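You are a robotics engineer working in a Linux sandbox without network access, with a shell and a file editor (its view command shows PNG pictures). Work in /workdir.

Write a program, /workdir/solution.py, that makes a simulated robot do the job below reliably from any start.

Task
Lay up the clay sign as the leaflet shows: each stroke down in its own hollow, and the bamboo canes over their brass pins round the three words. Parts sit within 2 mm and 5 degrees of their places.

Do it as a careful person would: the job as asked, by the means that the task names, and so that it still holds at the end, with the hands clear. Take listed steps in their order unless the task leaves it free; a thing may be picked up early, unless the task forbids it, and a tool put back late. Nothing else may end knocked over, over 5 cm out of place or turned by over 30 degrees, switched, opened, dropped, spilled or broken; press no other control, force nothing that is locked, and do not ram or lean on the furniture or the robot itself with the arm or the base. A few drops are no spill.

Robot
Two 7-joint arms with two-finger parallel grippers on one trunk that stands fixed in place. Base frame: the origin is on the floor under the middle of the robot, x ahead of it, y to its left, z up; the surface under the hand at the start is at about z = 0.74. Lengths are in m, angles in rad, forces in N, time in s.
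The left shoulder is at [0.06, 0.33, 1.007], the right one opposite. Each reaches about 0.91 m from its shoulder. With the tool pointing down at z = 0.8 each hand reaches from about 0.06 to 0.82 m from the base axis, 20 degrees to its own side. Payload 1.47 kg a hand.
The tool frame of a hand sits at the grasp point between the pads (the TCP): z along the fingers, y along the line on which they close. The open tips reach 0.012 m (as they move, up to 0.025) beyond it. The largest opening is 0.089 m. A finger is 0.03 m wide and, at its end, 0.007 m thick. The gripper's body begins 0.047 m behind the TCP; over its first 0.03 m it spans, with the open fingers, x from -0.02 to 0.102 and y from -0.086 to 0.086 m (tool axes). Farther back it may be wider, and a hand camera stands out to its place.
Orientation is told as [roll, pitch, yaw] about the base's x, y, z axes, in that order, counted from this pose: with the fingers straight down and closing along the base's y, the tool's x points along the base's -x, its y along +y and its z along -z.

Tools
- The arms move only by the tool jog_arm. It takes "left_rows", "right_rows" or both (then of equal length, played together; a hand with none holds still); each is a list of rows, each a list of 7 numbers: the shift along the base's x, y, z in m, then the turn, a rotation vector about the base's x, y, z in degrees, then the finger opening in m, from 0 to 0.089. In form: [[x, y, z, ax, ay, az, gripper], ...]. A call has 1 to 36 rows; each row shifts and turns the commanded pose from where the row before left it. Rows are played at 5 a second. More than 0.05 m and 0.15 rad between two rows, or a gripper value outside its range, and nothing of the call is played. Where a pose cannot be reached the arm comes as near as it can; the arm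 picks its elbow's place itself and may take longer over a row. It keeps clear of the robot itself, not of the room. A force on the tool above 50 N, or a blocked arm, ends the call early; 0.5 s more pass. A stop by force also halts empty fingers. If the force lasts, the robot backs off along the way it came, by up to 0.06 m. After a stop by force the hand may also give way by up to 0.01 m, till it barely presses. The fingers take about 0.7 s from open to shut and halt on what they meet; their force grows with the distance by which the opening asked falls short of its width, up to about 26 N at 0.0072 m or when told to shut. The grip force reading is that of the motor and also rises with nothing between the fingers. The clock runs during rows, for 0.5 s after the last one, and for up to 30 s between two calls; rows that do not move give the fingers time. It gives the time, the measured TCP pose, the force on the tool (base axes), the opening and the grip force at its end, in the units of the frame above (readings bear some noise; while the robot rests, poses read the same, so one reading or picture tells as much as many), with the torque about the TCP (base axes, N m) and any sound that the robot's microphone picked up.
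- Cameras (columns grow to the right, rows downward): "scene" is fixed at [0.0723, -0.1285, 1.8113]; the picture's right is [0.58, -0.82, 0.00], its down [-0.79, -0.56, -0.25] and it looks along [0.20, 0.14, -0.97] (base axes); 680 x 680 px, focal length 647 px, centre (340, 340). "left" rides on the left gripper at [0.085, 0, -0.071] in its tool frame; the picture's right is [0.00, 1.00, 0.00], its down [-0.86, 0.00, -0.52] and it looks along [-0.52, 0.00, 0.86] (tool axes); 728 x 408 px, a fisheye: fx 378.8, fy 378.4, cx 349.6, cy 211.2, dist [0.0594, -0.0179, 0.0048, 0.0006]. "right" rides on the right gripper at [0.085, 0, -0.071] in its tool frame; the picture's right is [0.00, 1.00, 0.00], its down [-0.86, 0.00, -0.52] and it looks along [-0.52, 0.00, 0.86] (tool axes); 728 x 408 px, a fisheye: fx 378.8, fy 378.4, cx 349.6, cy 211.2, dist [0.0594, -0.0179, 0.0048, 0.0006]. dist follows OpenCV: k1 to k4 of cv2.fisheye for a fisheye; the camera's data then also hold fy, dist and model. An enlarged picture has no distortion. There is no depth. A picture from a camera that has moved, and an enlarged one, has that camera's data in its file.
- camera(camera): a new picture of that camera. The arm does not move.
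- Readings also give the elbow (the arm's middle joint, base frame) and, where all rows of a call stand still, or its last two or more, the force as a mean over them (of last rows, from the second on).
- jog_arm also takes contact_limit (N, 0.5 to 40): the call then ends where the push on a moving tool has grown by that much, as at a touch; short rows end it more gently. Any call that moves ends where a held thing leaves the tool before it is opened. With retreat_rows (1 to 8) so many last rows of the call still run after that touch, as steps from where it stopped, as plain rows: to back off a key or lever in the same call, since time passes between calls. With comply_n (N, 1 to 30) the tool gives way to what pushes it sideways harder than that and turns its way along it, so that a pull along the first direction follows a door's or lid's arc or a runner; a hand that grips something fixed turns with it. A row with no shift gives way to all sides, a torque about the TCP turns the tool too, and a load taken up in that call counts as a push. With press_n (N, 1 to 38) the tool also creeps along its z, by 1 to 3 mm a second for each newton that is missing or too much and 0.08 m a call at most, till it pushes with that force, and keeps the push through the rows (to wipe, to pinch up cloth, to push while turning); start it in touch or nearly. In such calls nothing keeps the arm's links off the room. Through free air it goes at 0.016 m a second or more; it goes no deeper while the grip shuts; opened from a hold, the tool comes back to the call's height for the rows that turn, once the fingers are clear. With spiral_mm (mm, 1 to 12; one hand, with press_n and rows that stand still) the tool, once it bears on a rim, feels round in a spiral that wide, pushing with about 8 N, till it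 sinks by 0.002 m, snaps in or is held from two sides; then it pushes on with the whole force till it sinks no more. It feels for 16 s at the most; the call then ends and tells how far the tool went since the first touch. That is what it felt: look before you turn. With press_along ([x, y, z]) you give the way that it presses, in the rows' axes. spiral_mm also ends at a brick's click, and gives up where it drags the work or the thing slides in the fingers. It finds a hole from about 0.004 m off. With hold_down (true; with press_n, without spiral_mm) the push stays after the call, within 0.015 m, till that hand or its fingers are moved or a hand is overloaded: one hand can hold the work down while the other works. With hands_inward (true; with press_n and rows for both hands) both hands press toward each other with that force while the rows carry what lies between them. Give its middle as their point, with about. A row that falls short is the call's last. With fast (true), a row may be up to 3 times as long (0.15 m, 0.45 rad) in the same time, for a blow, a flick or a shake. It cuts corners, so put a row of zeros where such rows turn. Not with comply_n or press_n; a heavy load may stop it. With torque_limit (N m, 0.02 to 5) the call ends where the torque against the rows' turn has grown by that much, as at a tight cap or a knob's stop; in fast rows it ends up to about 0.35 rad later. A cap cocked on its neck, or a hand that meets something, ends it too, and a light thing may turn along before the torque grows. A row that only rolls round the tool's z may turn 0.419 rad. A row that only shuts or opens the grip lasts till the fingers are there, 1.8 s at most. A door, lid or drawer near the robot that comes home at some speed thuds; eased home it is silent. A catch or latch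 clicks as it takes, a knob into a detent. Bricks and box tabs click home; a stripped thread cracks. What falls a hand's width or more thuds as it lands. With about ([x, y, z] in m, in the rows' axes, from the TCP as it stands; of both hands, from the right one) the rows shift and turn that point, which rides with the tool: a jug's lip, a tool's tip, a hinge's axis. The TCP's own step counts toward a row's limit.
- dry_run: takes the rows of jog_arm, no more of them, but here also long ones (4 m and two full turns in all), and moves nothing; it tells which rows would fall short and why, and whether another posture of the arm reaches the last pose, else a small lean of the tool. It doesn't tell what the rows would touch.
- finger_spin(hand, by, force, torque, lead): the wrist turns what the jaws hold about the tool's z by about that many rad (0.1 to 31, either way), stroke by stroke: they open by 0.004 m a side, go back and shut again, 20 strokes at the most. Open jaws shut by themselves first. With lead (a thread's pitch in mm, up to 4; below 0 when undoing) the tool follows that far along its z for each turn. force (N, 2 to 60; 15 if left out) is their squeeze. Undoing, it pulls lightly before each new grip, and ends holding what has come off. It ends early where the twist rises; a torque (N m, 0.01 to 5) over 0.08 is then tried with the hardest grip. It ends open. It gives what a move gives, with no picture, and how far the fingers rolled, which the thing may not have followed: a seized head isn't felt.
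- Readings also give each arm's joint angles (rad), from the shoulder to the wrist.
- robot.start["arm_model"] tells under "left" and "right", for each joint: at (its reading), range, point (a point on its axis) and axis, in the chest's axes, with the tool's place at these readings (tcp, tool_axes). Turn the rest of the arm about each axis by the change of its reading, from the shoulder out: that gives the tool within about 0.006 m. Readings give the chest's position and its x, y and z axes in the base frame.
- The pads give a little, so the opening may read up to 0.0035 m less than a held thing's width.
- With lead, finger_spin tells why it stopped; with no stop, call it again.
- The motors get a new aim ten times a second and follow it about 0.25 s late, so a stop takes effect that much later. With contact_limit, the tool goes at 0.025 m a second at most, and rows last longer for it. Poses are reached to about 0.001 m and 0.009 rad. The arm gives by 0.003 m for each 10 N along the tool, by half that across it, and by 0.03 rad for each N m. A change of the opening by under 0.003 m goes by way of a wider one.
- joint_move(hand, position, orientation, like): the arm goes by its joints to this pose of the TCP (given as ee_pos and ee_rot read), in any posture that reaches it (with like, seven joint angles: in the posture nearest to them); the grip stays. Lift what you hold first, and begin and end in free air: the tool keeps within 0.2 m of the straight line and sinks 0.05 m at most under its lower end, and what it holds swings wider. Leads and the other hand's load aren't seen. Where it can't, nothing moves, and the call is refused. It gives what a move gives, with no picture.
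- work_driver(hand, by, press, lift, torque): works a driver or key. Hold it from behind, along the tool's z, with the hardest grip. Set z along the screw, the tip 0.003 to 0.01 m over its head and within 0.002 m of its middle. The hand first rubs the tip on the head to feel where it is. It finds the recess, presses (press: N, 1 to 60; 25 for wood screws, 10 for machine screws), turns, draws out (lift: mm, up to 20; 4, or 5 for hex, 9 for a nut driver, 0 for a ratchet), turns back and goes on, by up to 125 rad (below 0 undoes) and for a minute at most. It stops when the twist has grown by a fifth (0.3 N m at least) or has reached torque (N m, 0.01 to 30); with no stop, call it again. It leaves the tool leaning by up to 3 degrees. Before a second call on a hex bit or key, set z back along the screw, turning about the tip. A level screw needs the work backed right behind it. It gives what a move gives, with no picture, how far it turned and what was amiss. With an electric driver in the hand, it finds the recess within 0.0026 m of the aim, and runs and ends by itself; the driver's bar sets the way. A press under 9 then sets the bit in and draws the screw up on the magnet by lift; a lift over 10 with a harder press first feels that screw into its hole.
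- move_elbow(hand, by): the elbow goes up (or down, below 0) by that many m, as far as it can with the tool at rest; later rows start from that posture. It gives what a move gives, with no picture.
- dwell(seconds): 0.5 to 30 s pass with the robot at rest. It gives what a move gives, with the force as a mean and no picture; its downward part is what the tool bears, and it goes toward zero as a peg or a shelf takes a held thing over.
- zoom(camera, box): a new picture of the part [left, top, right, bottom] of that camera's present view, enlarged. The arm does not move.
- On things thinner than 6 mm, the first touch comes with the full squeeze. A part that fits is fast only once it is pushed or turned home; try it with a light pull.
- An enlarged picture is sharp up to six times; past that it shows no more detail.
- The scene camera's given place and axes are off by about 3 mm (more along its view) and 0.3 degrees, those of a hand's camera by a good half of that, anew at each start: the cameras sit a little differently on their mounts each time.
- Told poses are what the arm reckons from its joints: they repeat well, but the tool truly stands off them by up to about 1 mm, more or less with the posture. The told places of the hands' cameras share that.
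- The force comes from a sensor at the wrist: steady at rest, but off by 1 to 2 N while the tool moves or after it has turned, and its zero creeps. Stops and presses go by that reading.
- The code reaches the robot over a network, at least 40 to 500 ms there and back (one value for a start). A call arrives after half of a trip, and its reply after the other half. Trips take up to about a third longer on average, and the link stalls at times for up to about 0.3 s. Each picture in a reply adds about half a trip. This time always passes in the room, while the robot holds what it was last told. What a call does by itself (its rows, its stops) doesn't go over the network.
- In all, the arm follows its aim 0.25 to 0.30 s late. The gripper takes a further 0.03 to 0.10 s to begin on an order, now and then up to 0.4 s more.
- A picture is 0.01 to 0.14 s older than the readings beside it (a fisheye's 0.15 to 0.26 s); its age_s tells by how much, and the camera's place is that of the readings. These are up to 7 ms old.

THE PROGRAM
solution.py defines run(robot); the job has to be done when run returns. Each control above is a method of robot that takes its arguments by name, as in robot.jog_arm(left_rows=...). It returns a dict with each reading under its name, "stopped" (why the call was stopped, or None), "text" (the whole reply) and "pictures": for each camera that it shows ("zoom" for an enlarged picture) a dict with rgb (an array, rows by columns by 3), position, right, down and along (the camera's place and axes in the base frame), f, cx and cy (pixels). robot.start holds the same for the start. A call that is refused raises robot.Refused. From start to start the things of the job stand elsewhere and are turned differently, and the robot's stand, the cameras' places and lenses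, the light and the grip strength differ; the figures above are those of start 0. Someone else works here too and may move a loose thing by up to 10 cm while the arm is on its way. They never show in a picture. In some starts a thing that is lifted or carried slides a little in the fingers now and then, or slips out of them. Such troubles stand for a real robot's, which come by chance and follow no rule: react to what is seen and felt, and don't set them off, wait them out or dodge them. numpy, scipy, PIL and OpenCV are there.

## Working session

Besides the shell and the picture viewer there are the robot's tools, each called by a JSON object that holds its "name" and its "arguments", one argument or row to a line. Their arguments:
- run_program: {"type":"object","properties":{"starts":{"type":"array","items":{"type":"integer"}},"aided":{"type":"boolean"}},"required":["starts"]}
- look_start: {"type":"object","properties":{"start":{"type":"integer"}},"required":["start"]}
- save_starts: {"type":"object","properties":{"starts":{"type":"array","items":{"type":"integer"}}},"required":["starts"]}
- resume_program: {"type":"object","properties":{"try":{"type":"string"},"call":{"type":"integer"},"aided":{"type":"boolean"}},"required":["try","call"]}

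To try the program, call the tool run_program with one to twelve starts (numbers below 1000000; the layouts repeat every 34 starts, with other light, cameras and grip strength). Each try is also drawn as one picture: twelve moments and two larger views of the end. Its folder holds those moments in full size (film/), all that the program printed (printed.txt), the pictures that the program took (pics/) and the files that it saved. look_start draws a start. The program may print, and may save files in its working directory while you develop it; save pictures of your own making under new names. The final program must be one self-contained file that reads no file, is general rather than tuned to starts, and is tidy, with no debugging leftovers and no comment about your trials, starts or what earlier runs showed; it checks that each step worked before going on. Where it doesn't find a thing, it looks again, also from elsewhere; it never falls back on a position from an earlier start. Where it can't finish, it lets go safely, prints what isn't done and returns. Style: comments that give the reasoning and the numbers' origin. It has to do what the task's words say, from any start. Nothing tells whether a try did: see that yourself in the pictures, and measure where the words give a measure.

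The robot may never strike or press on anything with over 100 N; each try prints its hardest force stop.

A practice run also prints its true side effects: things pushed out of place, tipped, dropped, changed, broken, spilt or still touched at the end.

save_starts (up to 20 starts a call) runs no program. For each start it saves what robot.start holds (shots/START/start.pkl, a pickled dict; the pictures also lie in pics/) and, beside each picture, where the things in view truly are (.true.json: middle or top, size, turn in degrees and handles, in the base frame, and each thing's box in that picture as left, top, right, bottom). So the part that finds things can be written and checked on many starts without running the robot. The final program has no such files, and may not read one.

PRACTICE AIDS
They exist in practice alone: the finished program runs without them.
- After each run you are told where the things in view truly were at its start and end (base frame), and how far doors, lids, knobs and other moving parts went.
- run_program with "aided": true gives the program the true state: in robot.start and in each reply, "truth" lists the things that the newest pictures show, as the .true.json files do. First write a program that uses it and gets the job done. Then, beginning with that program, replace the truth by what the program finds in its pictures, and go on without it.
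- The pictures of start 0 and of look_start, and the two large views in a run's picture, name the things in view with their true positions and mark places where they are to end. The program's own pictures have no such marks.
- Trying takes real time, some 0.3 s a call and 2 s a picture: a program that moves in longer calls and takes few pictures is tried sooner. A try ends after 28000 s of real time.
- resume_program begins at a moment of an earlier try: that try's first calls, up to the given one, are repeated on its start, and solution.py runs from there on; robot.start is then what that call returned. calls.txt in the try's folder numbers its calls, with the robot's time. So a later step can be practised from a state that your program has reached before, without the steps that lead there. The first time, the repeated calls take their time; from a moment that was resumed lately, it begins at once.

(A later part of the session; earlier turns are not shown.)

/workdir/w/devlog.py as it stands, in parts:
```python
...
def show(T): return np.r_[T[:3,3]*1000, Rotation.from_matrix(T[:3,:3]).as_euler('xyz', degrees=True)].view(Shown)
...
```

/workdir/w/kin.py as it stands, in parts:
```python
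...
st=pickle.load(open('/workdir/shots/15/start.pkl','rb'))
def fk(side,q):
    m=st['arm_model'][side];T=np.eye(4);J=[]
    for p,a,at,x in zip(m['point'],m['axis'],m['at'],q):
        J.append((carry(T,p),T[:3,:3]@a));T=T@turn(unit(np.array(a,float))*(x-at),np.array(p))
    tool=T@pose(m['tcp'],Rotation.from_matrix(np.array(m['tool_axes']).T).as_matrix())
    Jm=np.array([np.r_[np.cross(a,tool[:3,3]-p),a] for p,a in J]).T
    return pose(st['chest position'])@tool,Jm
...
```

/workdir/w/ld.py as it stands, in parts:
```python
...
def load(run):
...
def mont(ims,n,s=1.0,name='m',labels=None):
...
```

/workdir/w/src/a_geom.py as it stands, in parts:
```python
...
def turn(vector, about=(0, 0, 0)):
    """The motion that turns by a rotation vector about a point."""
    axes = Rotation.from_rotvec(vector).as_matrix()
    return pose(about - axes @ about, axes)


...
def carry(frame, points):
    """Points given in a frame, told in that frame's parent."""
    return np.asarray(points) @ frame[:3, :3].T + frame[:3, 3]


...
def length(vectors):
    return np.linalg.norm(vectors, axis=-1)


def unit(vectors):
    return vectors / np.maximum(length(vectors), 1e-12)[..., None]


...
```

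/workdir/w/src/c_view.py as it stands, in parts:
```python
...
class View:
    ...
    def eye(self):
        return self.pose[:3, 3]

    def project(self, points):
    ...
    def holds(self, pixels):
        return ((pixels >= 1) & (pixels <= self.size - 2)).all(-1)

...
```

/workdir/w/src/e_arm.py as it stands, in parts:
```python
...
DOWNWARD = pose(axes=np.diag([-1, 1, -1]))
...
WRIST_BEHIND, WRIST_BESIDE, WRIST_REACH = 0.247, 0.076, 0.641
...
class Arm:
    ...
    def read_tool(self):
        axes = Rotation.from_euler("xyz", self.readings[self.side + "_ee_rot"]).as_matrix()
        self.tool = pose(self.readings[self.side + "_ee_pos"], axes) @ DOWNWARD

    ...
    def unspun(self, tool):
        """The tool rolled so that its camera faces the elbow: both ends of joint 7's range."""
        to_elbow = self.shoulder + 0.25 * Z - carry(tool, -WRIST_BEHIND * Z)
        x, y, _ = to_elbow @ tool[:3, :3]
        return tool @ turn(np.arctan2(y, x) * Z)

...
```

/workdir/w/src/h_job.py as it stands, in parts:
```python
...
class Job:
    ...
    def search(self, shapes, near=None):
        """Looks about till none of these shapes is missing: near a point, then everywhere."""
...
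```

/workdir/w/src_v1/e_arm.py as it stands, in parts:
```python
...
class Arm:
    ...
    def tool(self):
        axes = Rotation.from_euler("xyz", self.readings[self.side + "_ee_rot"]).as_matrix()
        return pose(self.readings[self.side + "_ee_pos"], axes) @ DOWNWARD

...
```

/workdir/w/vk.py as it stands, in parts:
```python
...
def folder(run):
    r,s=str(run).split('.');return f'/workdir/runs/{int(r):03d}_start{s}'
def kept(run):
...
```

```bash
cd /workdir/w; ls /workdir/runs | tail -8; head -40 /workdir/runs/011_start24/log.txt | cut -c1-200; cat t4.py; cat vk.py; cat kin.py
```

```text
009_start5
010_start15
011_start15
011_start19
011_start24
011_start27
011_start4
011_start7
1 straightened left [ 0.7 -0.5 -0.4  2.1 -0.2  1.5 -2.7]
3 mount left [1.3 1.7 6.2 0 0 0] 0.85
3 sign [524.7 209.8 756.5 0 0 -89.9]
6 straightened right [ 0.7 -0.1 -0.2  1.9 -0.   1.3 -2.6]
8 mount right [-1.3 -0.1 2.2 0 0 0] 0.98
16 leaflet [ 119. -220.  222.]
22 doubt red [232.7 551.9 753.5] (1.2, 'curved red stroke', 0.48, 73) (1.19, 'curved red stroke', 0.45, 77) #15
22 found short cane [265.2 -90.6 749.9 -91.6 -0.3 82.3] err [1.2 -0.6 3.9] tilt 90 #21
22 lacks ['angled green stroke', 'short green stroke', 'long red stroke', 'curved red stroke'] #21
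38 doubt green [554.6 512.2 753.5] (1.75, 'angled green stroke', 0.83, 0) #23
38 doubt red [387.3 630.  753.5] (1.6, 'drop red stroke', 0.66, 95) (1.58, 'drop red stroke', 0.63, 92) #25
38 lacks ['long red stroke', 'curved red stroke'] #25
50 lacks [] #28
50 ===== angled green stroke try 0
62 inspect 0.90 free 3.2/0.5 flat 3.8 by 3  [547.8 519.4 757.3 0 0 -108.2] err [0.1 -0.3 4.3] tilt 0 #30
62 plan left w10.7 c0.27 spin129 [10.1 -9.2 23.2 0 0 0.5]
68 closed 10.8 of 10.7 [0 -0.6 -0.6 -0.1 0.5 0]
73 sight s0.99/161 p1.00/131 0.5 0.4 moved [0 0 0 0 0 -0.6] true [0.9 0 4.1] tilt 1 #31
78 tap 0.0 short 0.0 [0.3 0 0 0.1 -0.1 -0.3]
83 in place? angled green stroke p0.97/93 gap 0.8 #32
83 ===== long green stroke try 0
90 inspect 0.87 free 2.9/1.0 flat 3.8 by 6  [382.6 553 757.4 0 0 90.4] err [-0.4 0 4.4] tilt 0 #34
90 plan left w10.9 c0.18 spin214 [0 0 23.2 0 0 90]
98 closed 11.2 of 10.9 [0.4 0.7 0.4 -0.1 0 -0.1]
102 sight s1.00/189 p1.00/57 0.3 0.2 moved [-0.3 0 0 0 0 -0.1] true [0.6 0.5 4.1] tilt 0 #35
107 tap 0.0 short 3.7 [0.3 0.4 -3.7 0.3 -0.1 -0.1]
109 sight s0.98/192 p1.00/57 0.3 0.3 moved [0 0 0 0 0 0] true [1 0 4.6] tilt 0 #36
115 tap 0.0 short 0.2 [0.2 -0.4 -0.2 -0.1 0 0]
120 in place? long green stroke p0.98/50 gap 0.7 #37
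120 ===== short green stroke try 0
120 !!! short green stroke: neither hand can reach it; looking again
125 lacks ['short green stroke'] #38
130 lacks ['short green stroke'] #39
135 lacks [] #41
135 ===== short green stroke try 1
135 !!! short green stroke: neither hand can reach it; looking again
142 lacks ['short green stroke'] #42
149 lacks ['short green stroke'] #43
154 lacks [] #45
154 ===== short green stroke try 2
from core import *
import time
d=pickle.load(open('../shots/15/start.pkl','rb'))
class Rb: start=d
job=Job(Rb);b=job.bench
v=View(d['pictures']['left'],wood=(1.03,1,.7));v.screens=job.arms[0].screens()
b.sign=search_sign(v,np.array([0.5,0,0.753]));b.follow_sign(v);DEVS['job']=job;b.measure_leaflet(v)
for g in job.goals:
    p=Part(g.shape,pose((0.33,0.1,0.753))@turn(np.pi/2*Z));b.loose=[p];t=time.time()
    arm,grip=plan_pick(b,job.arms,p,g,lambda:0);c,home=plan_laying(b,arm,p,g,grip)
    room=hand_clearance(b.sign@home@grip.tool,grip.width+3*MM,b.obstacles(Part(g.shape,b.sign@g.pose),p,False))
    G=grips(g.shape,-Z,g.shape.bare)
    print(g.shape.name,arm.side,f'w{grip.width/MM:.1f} cost {grip.cost:.2f} (best {G[0].cost:.2f} of {len(G)}) lay {c:.2f} room {room/MM:.1f}',show(grip.tool@DOWNWARD),f'{time.time()-t:.2f}s')
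    b.laid.append(g)
b.laid=[]
for g in job.goals[:12]+job.goals[-1:]:
  for rest in g.shape.rests[1:3]:
    p=Part(g.shape,pose((0.33,0.1,0.753))@turn(np.pi/2*Z)@turn(aligning(rest,-Z)));b.loose=[p];t=time.time()
    arm,grip=plan_pick(b,job.arms,p,g,lambda:0);t=time.time()-t;c,o,f=plan_passing(b,arm,job.other(arm),g.shape,grip)
    print(g.shape.name,rest,arm.side,f'w{grip.width/MM:.1f} cost {grip.cost:.2f} pass {c:.2f}',o and f'w{o.width/MM:.1f} {o.cost:.2f} {show(f)}',f'{t:.1f}s')
from core import *
import sys,pickle,json,os
def named(n): return n and [s for s in SHAPES if s.name==n][0]
def folder(run):
    r,s=str(run).split('.');return f'/workdir/runs/{int(r):03d}_start{s}'
def kept(run):
    d=folder(run)
    K=pickle.load(open(d+'/kept.pkl','rb'))
    J={}
    for f in glob.glob(d+'/pics/*.json'):
        if 'true' in f: continue
        j=json.load(open(f));J[(tuple(np.round(j['position'],4)),j['cx'],j['cy'],j.get('age_s'))]=f[:-4]+'png'
    def view(m):
        (pic,mount,wood,tool,width,n),screens=m
        f=J[(tuple(np.round(pic['position'],4)),pic['cx'],pic['cy'],pic['age_s'])]
        v=View(dict(pic,rgb=cv2.imread(f)[:,:,::-1]),mount if np.ndim(mount)==2 else told_pose(pic)@pose(mount),wood);v.screens=[Screen(p,Convex(P),d) for p,P,d in screens];v.tool=tool;v.n=n;v.width=width;v.file=f
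        return v
    for k in K:
        k['shape']=named(k['shape']);k['n']=k['views'][-1][0][5];k['get']=lambda k=k:[view(m) for m in k['views']]
    return K
if __name__=='__main__':
    # vk.py ncols size  run:n|tag,... [full]
    ims=[];lab=[];size=int(sys.argv[2])
    for a in sys.argv[3:]:
      if ':' not in a: continue
      run,sel=a.split(':');sel=sel.split(',')
      for k in kept(run):
        if str(k['n']) in sel or k['tag'] in sel:
            for v in k['get']():
                if k['shape']: ims.append(draw(v,k['shape'],k['prior' if 'prior' in sys.argv else 'pose'],size=size,crop='full' not in sys.argv))
                else: ims.append(cv2.resize(np.clip(v.rgb,0,255).astype(np.uint8),None,fx=size/728,fy=size/728,interpolation=cv2.INTER_AREA))
                lab.append(f"{run}:{v.n} {k['tag']}")
    mont(ims,int(sys.argv[1]),labels=lab)
from vk import *
st=pickle.load(open('/workdir/shots/15/start.pkl','rb'))
def fk(side,q):
    m=st['arm_model'][side];T=np.eye(4);J=[]
    for p,a,at,x in zip(m['point'],m['axis'],m['at'],q):
        J.append((carry(T,p),T[:3,:3]@a));T=T@turn(unit(np.array(a,float))*(x-at),np.array(p))
    tool=T@pose(m['tcp'],Rotation.from_matrix(np.array(m['tool_axes']).T).as_matrix())
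    Jm=np.array([np.r_[np.cross(a,tool[:3,3]-p),a] for p,a in J]).T
    return pose(st['chest position'])@tool,Jm
def follow(side,q,rows,W=np.ones(7),pull=0,rest=None):
    q=np.array(q,float);cmd=fk(side,q)[0]
    for row in rows:
      for h in range(2):
        cmd=pose(row[:3]/2)@turn(row[3:6]*DEG/2,cmd[:3,3])@cmd
        for i in range(2):
            T,J=fk(side,q);e=np.r_[(cmd-T)[:3,3],turn_between(T,cmd)]
            P=W[:,None]*np.linalg.pinv(J*W);q=q+P@e
            if pull and not i: q=q+pull*(np.eye(7)-P@J)@(rest-q)
    return q
if __name__=='__main__':
  print(st['arm_model']['left']['range'],st['arm_model']['left']['axis'],st['arm_model']['right']['axis'])
  T=pickle.load(open(folder('9.15')+'/track.pkl','rb'));prev=None;n=0
  for k,kw,r in T:
    if k!='jog_arm': continue
    side='left' if 'left_rows' in kw else 'right';rows=np.array(kw[side+'_rows'])
    if prev and not r['stopped'] and abs(rows[:,:3]).sum()>0.15 and n<22:
        q0=np.array(prev[side+'_joint angles']);q1=np.array(r[side+'_joint angles']);n+=1
        print(side[0],len(rows),q0,q1,follow(side,q0,rows)-q1)
    prev=r
```

```bash
cd /workdir/w; cat core.py; cat dev.py | head -60; cat > t20.py <<'E'
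from core import *
import json
# every part's place relative to the leaflet, all layouts
for s in range(34):
    T={}
    for f in glob.glob(f'/workdir/shots/{s}/pics/*.true.json'):
        j=json.load(open(f))
        for t in (j if isinstance(j,list) else j.get('things',j)):
            T[t['name'],tuple(t['centre'])]=t
    if s==0: print([k[0] for k in T]); print([t for k,t in T.items() if 'leaf' in k[0] or 'sheet' in k[0]])
    sign=[t for k,t in T.items() if 'sign' in k[0] and 'stroke' not in k[0]][0]['centre']
    out=[]
    for k,t in T.items():
        if 'stroke' in k[0] or 'cane' in k[0]:
            c=np.array(t['centre']);d=c-sign
            if d[0]>0.06 and abs(d[1])<0.33: out.append(f"{k[0][:14]} dx{(d[0]-0.118)*1000:.0f} dy{np.sign(d[1])*(abs(d[1])-0.221)*1000:.0f} at {c[0]:.2f},{c[1]:.2f}")
    if out: print(s,out)
E
python t20.py
```

```text
import glob
for f in sorted(glob.glob('/workdir/w/src/*.py')): exec(compile(open(f).read(),f,'exec'))
exec(open('/workdir/w/devlog.py').read())
np.set_printoptions(suppress=True,linewidth=200,precision=2)
from ld import load,mont
def show(T): return np.r_[T[:3,3]*1000,Rotation.from_matrix(T[:3,:3]).as_euler('xyz',degrees=True)]
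def draw(v,shape,frame,reach=0.5*MM,crop=True,size=500,wood=None):
    im=np.clip(v.rgb,0,255).astype(np.uint8).copy()
    P,N,G=part_gaps(shape,frame,v,reach) if isinstance(shape,Shape) else rim_gaps(frame,v,reach)
    if not len(P): return cv2.resize(im,(size,size))
    u=v.project(P);um=v.project(P+N*np.nan_to_num(G)[:,None])
    c=(u.min(0)+u.max(0))/2;r=np.ptp(u,axis=0).max()/2*1.15+8
    if not crop: c=v.size/2;r=v.size.max()/2
    s=size/2/r;M=np.array([[s,0,size/2-s*c[0]],[0,s,size/2-s*c[1]]])
    im=cv2.warpAffine(im,M,(size,size),flags=cv2.INTER_CUBIC)
    for a,b,g in zip(u*s+M[:,2],um*s+M[:,2],G):
        cv2.circle(im,tuple(np.int32(a*16)),18,(255,0,255) if np.isnan(g) else (255,255,255),-1,cv2.LINE_AA,4)
        if np.isfinite(g): cv2.circle(im,tuple(np.int32(b*16)),14,(255,140,0),-1,cv2.LINE_AA,4)
    return im
def wood_of(pic):
    rgb=pic['rgb'].reshape(-1,3).astype(float);m=(rgb[:,0]>rgb[:,2]*1.15)&(rgb[:,1]>70)
    w=np.median(rgb[m],0);return w/w[1]
def centre_of(v,z):
    d=v.pose[:3,:3]@np.r_[(v.size/2-v.centre)/v.focal,1];return v.eye+d*(z-v.eye[2])/d[2]
import numpy as np, time, pickle, cv2
from scipy.spatial.transform import Rotation as Rot
R0=np.diag([-1.,1,-1])
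def Rz(a): return Rot.from_euler('z',a,degrees=True).as_matrix()
def Ry(a): return Rot.from_euler('y',a,degrees=True).as_matrix()
def Rx(a): return Rot.from_euler('x',a,degrees=True).as_matrix()
def proj(c,P):
    q=(np.atleast_2d(P)-c['position'])@np.array([c['right'],c['down'],c['along']]).T
    if c.get('model')=='fisheye':
        r=np.hypot(q[:,0],q[:,1]);th=np.arctan2(r,q[:,2]);k=c['dist']
        d=th*(1+k[0]*th**2+k[1]*th**4+k[2]*th**6+k[3]*th**8)/np.maximum(r,1e-12)
    else: d=1/q[:,2]
    return np.c_[c['f']*q[:,0]*d+c['cx'],c.get('fy',c['f'])*q[:,1]*d+c['cy']]
class Dev:
    def __init__(s,robot):
        s.r=robot;s.last=robot.start;s.g={h:min(0.089,s.last[h+'_gripper_width']) for h in('left','right')};s.log=[]
    def pose(s,h):
        return np.array(s.last[h+'_ee_pos']),Rot.from_euler('xyz',s.last[h+'_ee_rot']).as_matrix()@R0
    def go(s,h,p=None,R=None,g=None,step=0.04,hold=0,**kw):
        p0,Ra=s.pose(h)
        d=np.zeros(3) if p is None else np.array(p)-p0
        w=np.zeros(3) if R is None else Rot.from_matrix(R@Ra.T).as_rotvec(degrees=True)
        if g is not None: s.g[h]=g
        n=int(max(1,np.ceil(np.linalg.norm(d)/step),np.ceil(np.linalg.norm(w)/8)))
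        s.last=s.r.jog_arm(**{h+'_rows':[[*(d/n),*(w/n),s.g[h]]]*n+[[0]*6+[s.g[h]]]*hold},**kw)
        if s.last['stopped']: print('STOP',s.last['stopped'])
        return s.last
    def rec(s,tag,h,pic):
        s.log.append(dict(tag=tag,hand=h,pic=pic,read={k:v for k,v in s.last.items() if k not in('pictures','text')}))
    def pic(s,h,tag):
        c=s.r.camera(camera=h)['pictures'][h];s.rec(tag,h,c);s.cam=c;return c
    def zoom(s,h,tag,box):
        c=s.r.zoom(camera=h,box=[float(b) for b in box])['pictures']['zoom'];s.rec(tag,h,c);return c
    def zoomat(s,h,tag,P,rad):
        c=s.cam;u=proj(c,P)[0];r=max(60,rad/np.linalg.norm(P-c['position'])*c['f'])
        H,W=c['rgb'].shape[:2]
        try: return s.zoom(h,tag,[max(0,u[0]-r),max(0,u[1]-r),min(W,u[0]+r),min(H,u[1]+r)])
        except s.r.Refused as e: print('refused',tag,e)
    def save(s,name='log.pkl'):
        for l in s.log:
            l['pic']=dict(l['pic']);l['pic']['rgb']=None
        pickle.dump(s.log,open(name,'wb'))
['three-square sign', 'long straight green stroke', 'angled green stroke', 'short straight green stroke', 'hooked blue stroke', 'angled blue stroke', 'short blue stroke', 'curved blue stroke', 'drop red stroke', 'short red stroke', 'long curved red stroke', 'curved red stroke', 'short bamboo cane', 'short bamboo cane', 'short bamboo cane', 'short bamboo cane']
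[]
0 ['short straight dx46 dy53 at 0.64,0.38']
1 ['angled green s dx90 dy86 at 0.75,0.44', 'angled blue st dx-23 dy21 at 0.64,0.38']
2 ['short bamboo c dx-16 dy77 at 0.63,0.41']
3 ['curved blue st dx-37 dy82 at 0.56,0.41']
4 ['curved blue st dx-55 dy93 at 0.64,0.42']
5 ['curved blue st dx121 dy58 at 0.76,0.39']
6 ['short straight dx37 dy96 at 0.68,0.43']
9 ['short straight dx-41 dy76 at 0.75,0.41']
10 ['angled green s dx-58 dy71 at 0.53,0.41', 'short straight dx57 dy67 at 0.65,0.40']
11 ['curved blue st dx-7 dy93 at 0.64,0.42']
12 ['long straight  dx100 dy29 at 0.79,0.36', 'curved blue st dx-33 dy40 at 0.66,0.37']
15 ['curved blue st dx21 dy60 at 0.61,0.39']
18 ['angled green s dx13 dy86 at 0.65,0.42']
19 ['angled green s dx35 dy85 at 0.63,0.42']
20 ['long straight  dx-8 dy104 at 0.58,0.48', 'short straight dx-54 dy72 at 0.54,0.45']
21 ['short straight dx24 dy66 at 0.62,0.45']
22 ['long straight  dx-21 dy40 at 0.62,0.42', 'short straight dx145 dy63 at 0.79,0.44', 'curved blue st dx-38 dy103 at 0.60,0.48']
23 ['short straight dx-41 dy63 at 0.65,0.39', 'curved blue st dx117 dy92 at 0.81,0.42']
24 ['short straight dx79 dy27 at 0.72,0.46']
25 ['curved blue st dx35 dy40 at 0.73,0.37']
26 ['long straight  dx34 dy66 at 0.63,0.40', 'curved blue st dx-46 dy59 at 0.55,0.39']
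29 ['curved blue st dx48 dy59 at 0.74,0.39']
30 ['short straight dx-35 dy51 at 0.66,0.38']
31 ['long straight  dx3 dy39 at 0.65,0.42']
32 ['long straight  dx-50 dy88 at 0.54,0.42', 'curved blue st dx48 dy88 at 0.64,0.42']
33 ['curved blue st dx-7 dy51 at 0.59,0.38']
```

```bash
cd /workdir/w; cat t19.py; cat > t21.py <<'E'
from vk import *
ims=[];lab=[]
for run in ['11.4','11.24','11.19','11.27']:
    K=[k for k in kept(run) if k['tag']=='wide']
    for k in K:
        v=k['get']()[0];s=k['sign']
        if s is None: continue
        x,y=s[:2,3];front=x+0.118
        if abs(v.eye[1]-y)<0.3: continue
        side=y+0.221*np.sign(v.eye[1]-y)
        P=np.array([(front,side,.74),(front+.15,side,1.01),(front+.19,side,.74)])
        u=v.project(P)
        if not v.holds(u[[0,2]]).all(): continue
        im=cv2.resize(np.clip(v.rgb*1.3,0,255).astype(np.uint8),None,fx=3,fy=3,interpolation=cv2.INTER_CUBIC)
        for a,b in ((0,1),(0,2)):
            for t in np.linspace(0,1,11):
                cv2.circle(im,tuple(np.int32(v.project(P[a]*(1-t)+P[b]*t)*3+1)),3,(255,0,255),-1)
        c=np.int32(u.mean(0)*3);x0=np.clip(c[0]-350,0,im.shape[1]-700);y0=np.clip(c[1]-300,0,im.shape[0]-700)
        ims.append(im[y0:y0+700,x0:x0+700]);lab.append(f'{run} {v.n} {np.round(v.eye-P[0],2)}')
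print(lab)
mont(ims[:4],2,labels=lab)
E
python t21.py
```

```text
from vk import *
C=[]
for run in ('11.24','11.7','11.19','11.15','11.4','11.27','9.15','9.5'):
  for k in kept(run):
    if k['tag']=='wide' and k['sign'] is not None:
        e=np.array(k['views'][0][0][0]['position'])-k['sign'][:3,3]
        if abs(e[1])>.3: C.append((e[0],run,k))
C.sort(key=lambda c:-c[0]);C=C[:1]+C[7:8]+C[8:10]
mont([np.clip(c[2]['get']()[0].rgb,0,255).astype(np.uint8) for c in C],2,labels=[f'{c[1]} {c[0]:.2f}' for c in C])
['11.4 22 [-0.12  0.27  0.45]', '11.4 26 [-0.12 -0.27  0.45]', '11.24 22 [-0.12  0.27  0.46]', '11.24 26 [-0.12 -0.28  0.45]', '11.24 40 [-0.12  0.27  0.46]', '11.24 42 [-0.32 -0.58  0.45]', '11.24 44 [-0.12  0.27  0.46]', '11.24 46 [-0.32 -0.58  0.45]', '11.24 48 [-0.12  0.27  0.46]', '11.24 50 [-0.32 -0.58  0.45]', '11.24 52 [-0.12  0.27  0.46]', '11.24 54 [-0.32 -0.58  0.45]', '11.24 56 [-0.12  0.27  0.46]', '11.24 58 [-0.32 -0.58  0.45]', '11.24 60 [-0.12  0.27  0.46]', '11.24 62 [-0.32 -0.58  0.45]', '11.24 64 [-0.12  0.27  0.46]', '11.24 66 [-0.32 -0.58  0.45]', '11.24 68 [-0.12  0.27  0.46]', '11.24 69 [-0.12 -0.27  0.45]', '11.24 74 [-0.1   0.09  0.46]', '11.24 75 [-0.11 -0.11  0.45]', '11.24 76 [-0.37  0.09  0.46]', '11.19 20 [-0.12  0.27  0.45]', '11.19 24 [-0.11 -0.28  0.45]', '11.27 21 [-0.14  0.22  0.45]', '11.27 25 [-0.13 -0.26  0.45]']
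```

View /workdir/w/m.png

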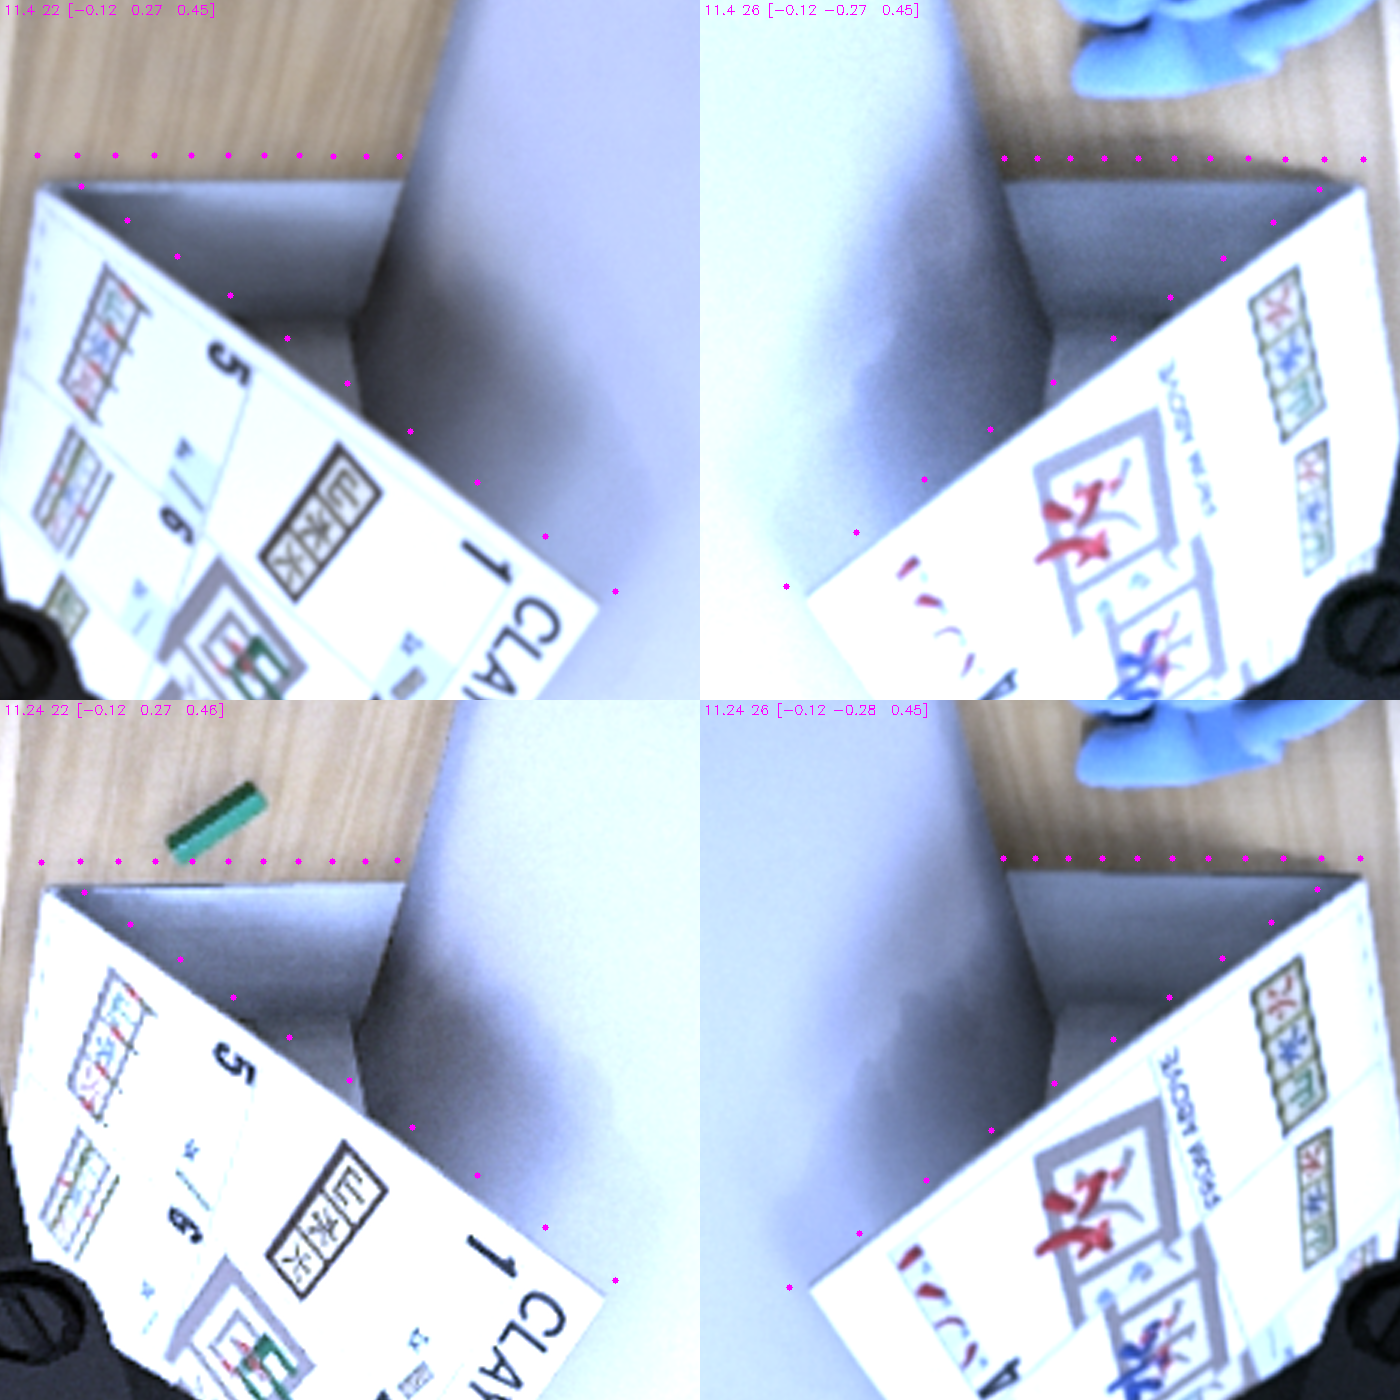

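```bash
cd /workdir/w; cat > t22.py <<'E'
from kin import *
import re
class Rb: start=st
job=Job(Rb)
for run in ['11.4','11.24','11.19','11.27','11.7','11.15','9.15','9.5']:
    T=pickle.load(open(folder(run)+'/track.pkl','rb'));least=9
    for k,kw,r in T:
        if k!='jog_arm': continue
        side='left' if 'left_rows' in kw else 'right';arm=job.arms[side=='right']
        arm.readings.update(r);arm.read_tool()
        w=carry(arm.unspun(arm.tool),(WRIST_BESIDE,0,-WRIST_BEHIND))
        t=r['text'].split('\n')[0]
        if re.search('short|limit|body|reach',r['text']):
            print(run,f"{r['time']:.0f}",side,show(arm.tool@DOWNWARD).round(),'wrist',w.round(2),f'd {length(w-arm.shoulder):.3f}',np.array(r[side+'_joint angles']),[l[:230] for l in r['text'].split('\n') if re.search('short|limit|body|reach',l)])
        else: least=min(least,length(w-arm.shoulder))
    print(run,'least ok',least)
for j4 in (2.6,2.8,3,3.16):
    q=[0,0,0,j4,0,1,0];T=fk('left',q)[0];m=st['arm_model']['left'];A=np.eye(4)
    for i in range(5): A=A@turn(unit(np.array(m['axis'][i],float))*(q[i]-m['at'][i]),np.array(m['point'][i]))
    print(j4,length(carry(A,m['point'][5])-m['point'][0]))
E
python t22.py
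```

```text
11.4 least ok 0.13435066883585456
11.24 636 right [ 303. -157.  921.   19.  -42.   40.] wrist [ 0.18 -0.27  1.11] d 0.168 [ 0.91 -1.35 -1.15  3.16 -0.85  0.59  3.06] ['right hand out of reach, approached as far as the arm can: row 27 (row 27: joint 4, 7 at its end (1 is at the shoulder); short by 0.003 m and 0.035 rad)']
11.24 874 left [294.  93. 892. -44. -30.  -0.] wrist [0.17 0.21 1.08] d 0.178 [ 0.98 -0.65 -0.16  2.99  2.13  0.16  1.64] ["stopped in row 3 (left hand): the arm was blocked (arm near the robot's body); the commanded pose is now the measured one"]
11.24 1003 left [ 334.  344.  843.   19.    3. -105.] wrist [0.18 0.33 1.05] d 0.132 [-0.24 -0.76  0.34  3.15  0.58  0.46  0.86] ["left hand out of reach, approached as far as the arm can: row 12 (row 12: the arm would meet the robot's body; short by 0.013 m and 0.105 rad)"]
11.24 1015 left [263. 389. 823.  14.  -3. -97.] wrist [0.15 0.35 1.05] d 0.106 [ 0.33 -2.01 -1.43  3.16 -1.43  1.76  1.81] ['left hand out of reach, approached as far as the arm can: row 3 (row 3: joint 2, 4 at its end (1 is at the shoulder); short by 0.02 m and 0.0 rad)']
11.24 least ok 0.1465905125246642
11.19 least ok 0.12100228823813464
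11.27 least ok 0.22688966136754046
11.7 least ok 0.14201714001164015
11.15 least ok 0.11556549841310917
9.15 188 left [ 349. -126.  821.    0.   -0. -133.] wrist [ 0.31 -0.06  1.07] d 0.466 [ 3.06 -1.27 -1.62  1.84 -1.3   1.43  2.56] ['left hand out of reach, approached as far as the arm can: row 10 (row 10: joint 1 at its end (1 is at the shoulder); short by 0.003 m and 0.017 rad)']
9.15 457 left [509.  73. 784.   0.  -0. 139.] wrist [0.44 0.11 1.03] d 0.442 [ 0.26  0.44  0.27  2.04 -0.18  0.68 -0.07] ['stopped in row 2 (left hand): the force on the tool passed its limit at 50 N (the readings are from after the stop); the commanded pose is now the measured one']
9.15 919 left [377.  67. 792. -61.  -1. -90.] wrist [0.56 0.1  0.97] d 0.550 [ 2.95 -1.1  -2.26  1.53 -0.13  1.71  2.33] ['stopped in row 14 (left hand): the force on the tool passed its limit at 50 N (the readings are from after the stop); the commanded pose is now the measured one']
9.15 955 right [256.  39. 792.  80.  -1. -89.] wrist [ 0.02 -0.01  0.89] d 0.339 [ 1.46  0.58  0.21  2.35 -1.5   1.52  1.34] ["right hand out of reach, approached as far as the arm can: row 3 (row 3: the arm would meet the robot's body; short by 0.026 m and 0.0 rad)"]
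9.15 956 right [234.  42. 786.  83.   0. -90.] wrist [-0.   -0.01  0.88] d 0.354 [ 1.52  0.65  0.22  2.3  -1.45  1.6   1.39] ["right hand out of reach, approached as far as the arm can: row 3 (row 3: the arm would meet the robot's body; short by 0.01 m and 0.0 rad)"]
9.15 958 right [245.  45. 785.  79.  -0. -88.] wrist [ 0.02 -0.01  0.89] d 0.341 [ 1.47  0.6   0.22  2.34 -1.51  1.52  1.36] ['stopped in row 3 (right hand): the force on the tool passed its limit at 53 N (the readings are from after the stop); the commanded pose is now the measured one']
9.15 959 right [233.  44. 786.  80.  -0. -88.] wrist [ 0.   -0.01  0.89] d 0.343 [ 1.49  0.6   0.24  2.34 -1.48  1.54  1.36] ["right hand out of reach, approached as far as the arm can: row 2 (row 2: the arm would meet the robot's body; short by 0.013 m and 0.0 rad)"]
9.15 960 right [251.  48. 785.  75.  -1. -86.] wrist [ 0.03 -0.02  0.9 ] d 0.330 [ 1.42  0.53  0.23  2.39 -1.55  1.43  1.32] ['stopped in row 3 (right hand): the force on the tool passed its limit at 58 N (the readings are from after the stop); the commanded pose is now the measured one']
9.15 962 right [225.  47. 791.  76.  -1. -86.] wrist [ 0.   -0.02  0.9 ] d 0.331 [ 1.47  0.54  0.27  2.38 -1.49  1.48  1.32] ["right hand out of reach, approached as far as the arm can: row 3 (row 3: the arm would meet the robot's body; short by 0.013 m and 0.0 rad)"]
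9.15 1005 right [275.  34. 793.  80.  -1. -89.] wrist [ 0.04 -0.02  0.89] d 0.331 [ 2.03  0.6  -0.41  2.39 -1.4   1.2   1.33] ["right hand out of reach, approached as far as the arm can: row 3 (row 3: the arm would meet the robot's body; short by 0.022 m and 0.0 rad)", 'stopped in row 4 (right hand): the force on the tool passed its limit at 55 N (the readings are from after the stop); the commanded pose is now the measured one']
9.15 least ok 0.11458956253351613
9.5 631 left [ 463. -108.  819.    0.   -0.   74.] wrist [ 0.41 -0.05  1.07] d 0.524 [ 3.06 -1.46 -1.53  1.57 -1.45  1.62 -0.36] ['left hand out of reach, approached as far as the arm can: row 3 (row 3: joint 1 at its end (1 is at the shoulder); short by 0.011 m and 0.0 rad)']
9.5 656 left [ 453. -106.  825.    2.   -0.   75.] wrist [ 0.41 -0.05  1.07] d 0.524 [ 3.06 -1.42 -1.55  1.57 -1.38  1.61 -0.35] ['left hand out of reach, approached as far as the arm can: row 3 (row 3: joint 1 at its end (1 is at the shoulder); short by 0.021 m and 0.0 rad)']
9.5 682 left [ 462. -111.  822.    1.    1.   74.] wrist [ 0.41 -0.05  1.07] d 0.525 [ 3.06 -1.43 -1.55  1.56 -1.41  1.59 -0.36] ['left hand out of reach, approached as far as the arm can: row 3 (row 3: joint 1 at its end (1 is at the shoulder); short by 0.008 m and 0.0 rad)']
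9.5 951 left [ 616.  102. 1120.    0.   -0. -180.] wrist [0.55 0.13 1.37] d 0.638 [ 3.07 -0.91 -1.64  0.7  -1.06  2.02  0.73] ['left hand out of reach, approached as far as the arm can: row 1 (row 1: joint 1 at its end (1 is at the shoulder); short by 0.004 m and 0.0 rad)']
9.5 954 left [ 564.   31. 1120.    0.    0.  126.] wrist [0.5  0.07 1.37] d 0.623 [ 3.06 -0.83 -1.67  0.91 -0.91  1.93 -0.03] ['left hand out of reach, approached as far as the arm can: row 9 (row 9: joint 1 at its end (1 is at the shoulder); short by 0.014 m and 0.14 rad)']
9.5 1189 left [ 342. -125.  822.    3.   -0.   90.] wrist [ 0.31 -0.06  1.07] d 0.470 [ 3.06 -1.29 -1.61  1.83 -1.26  1.46  0.15] ['left hand out of reach, approached as far as the arm can: row 13 (row 13: joint 1 at its end (1 is at the shoulder); short by 0.005 m and 0.017 rad)']
9.5 1190 left [ 350. -126.  821.    3.    0.   90.] wrist [ 0.32 -0.06  1.07] d 0.474 [ 3.06 -1.38 -1.56  1.81 -1.34  1.52  0.15] ['left hand out of reach, approached as far as the arm can: row 1 (row 1: joint 1 at its end (1 is at the shoulder); short by 0.02 m and 0.0 rad)']
9.5 1210 left [ 343. -128.  823.   -3.    1.   89.] wrist [ 0.29 -0.06  1.07] d 0.457 [ 3.06 -1.36 -1.55  1.87 -1.41  1.52  0.21] ['left hand out of reach, approached as far as the arm can: row 1 (row 1: joint 1 at its end (1 is at the shoulder); short by 0.018 m and 0.0 rad)']
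9.5 least ok 0.10427629978131898
2.6 0.29802682372433714
2.8 0.24022062796169127
3 0.1809362128207269
3.16 0.13366679669083117
```

```bash
cd /workdir/w; cat > t23.py <<'E'
from core import *
import json
def truth(s):
    T={}
    for f in glob.glob(f'/workdir/shots/{s}/pics/*.true.json'):
        j=json.load(open(f))
        for t in (j if isinstance(j,list) else j.get('things',j)):
            T[t['name'],tuple(t['centre'])]=t
    return list(T.values())
if __name__=='__main__':
  print(truth(24)[3])
  for s in range(34):
    out=[]
    for t in truth(s):
        c=np.array(t['centre']);d=np.hypot(c[0]-.06,abs(c[1])-.33)
        if d<0.235: out.append(f"{t['name'][:12]} {d:.3f} ({c[0]:.2f},{c[1]:.2f}) t{t['tilt']}")
    if out: print(s,len(truth(s)),out)
E
python t23.py
```

```text
{'name': 'short straight green stroke', 'centre': [0.722, 0.458, 0.747], 'size': [0.011, 0.05, 0.014], 'yaw': -49.0, 'tilt': 0, 'foot_top_z': [0.74, 0.754], 'box': [464, 288, 487, 314]}
0 16 ['drop red str 0.219 (0.27,-0.25) t0', 'curved red s 0.223 (0.28,-0.31) t0']
3 16 ['short bamboo 0.216 (0.26,-0.25) t0']
6 16 ['curved blue  0.226 (0.29,0.34) t0']
7 16 ['short bamboo 0.228 (0.27,-0.25) t0']
8 16 ['short straig 0.228 (0.27,0.25) t0']
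10 16 ['curved blue  0.205 (0.26,0.37) t0']
13 16 ['short red st 0.220 (0.25,0.44) t0', 'short bamboo 0.232 (0.21,-0.16) t90']
15 16 ['short red st 0.191 (0.25,0.35) t0', 'short bamboo 0.208 (0.26,-0.29) t0']
16 16 ['short straig 0.220 (0.28,0.36) t19']
17 16 ['short blue s 0.206 (0.26,-0.29) t0']
19 16 ['drop red str 0.184 (0.24,-0.28) t0']
20 16 ['short bamboo 0.232 (0.27,-0.23) t0']
24 16 ['short bamboo 0.224 (0.28,0.39) t15']
26 16 ['drop red str 0.227 (0.26,-0.21) t0']
28 16 ['short bamboo 0.190 (0.23,0.25) t15', 'short bamboo 0.227 (0.26,-0.21) t0']
32 16 ['short red st 0.223 (0.26,0.43) t0', 'short bamboo 0.233 (0.26,-0.20) t0']
33 16 ['short red st 0.177 (0.24,0.32) t0', 'curved red s 0.211 (0.24,-0.22) t0', 'short bamboo 0.206 (0.26,-0.30) t7']
```

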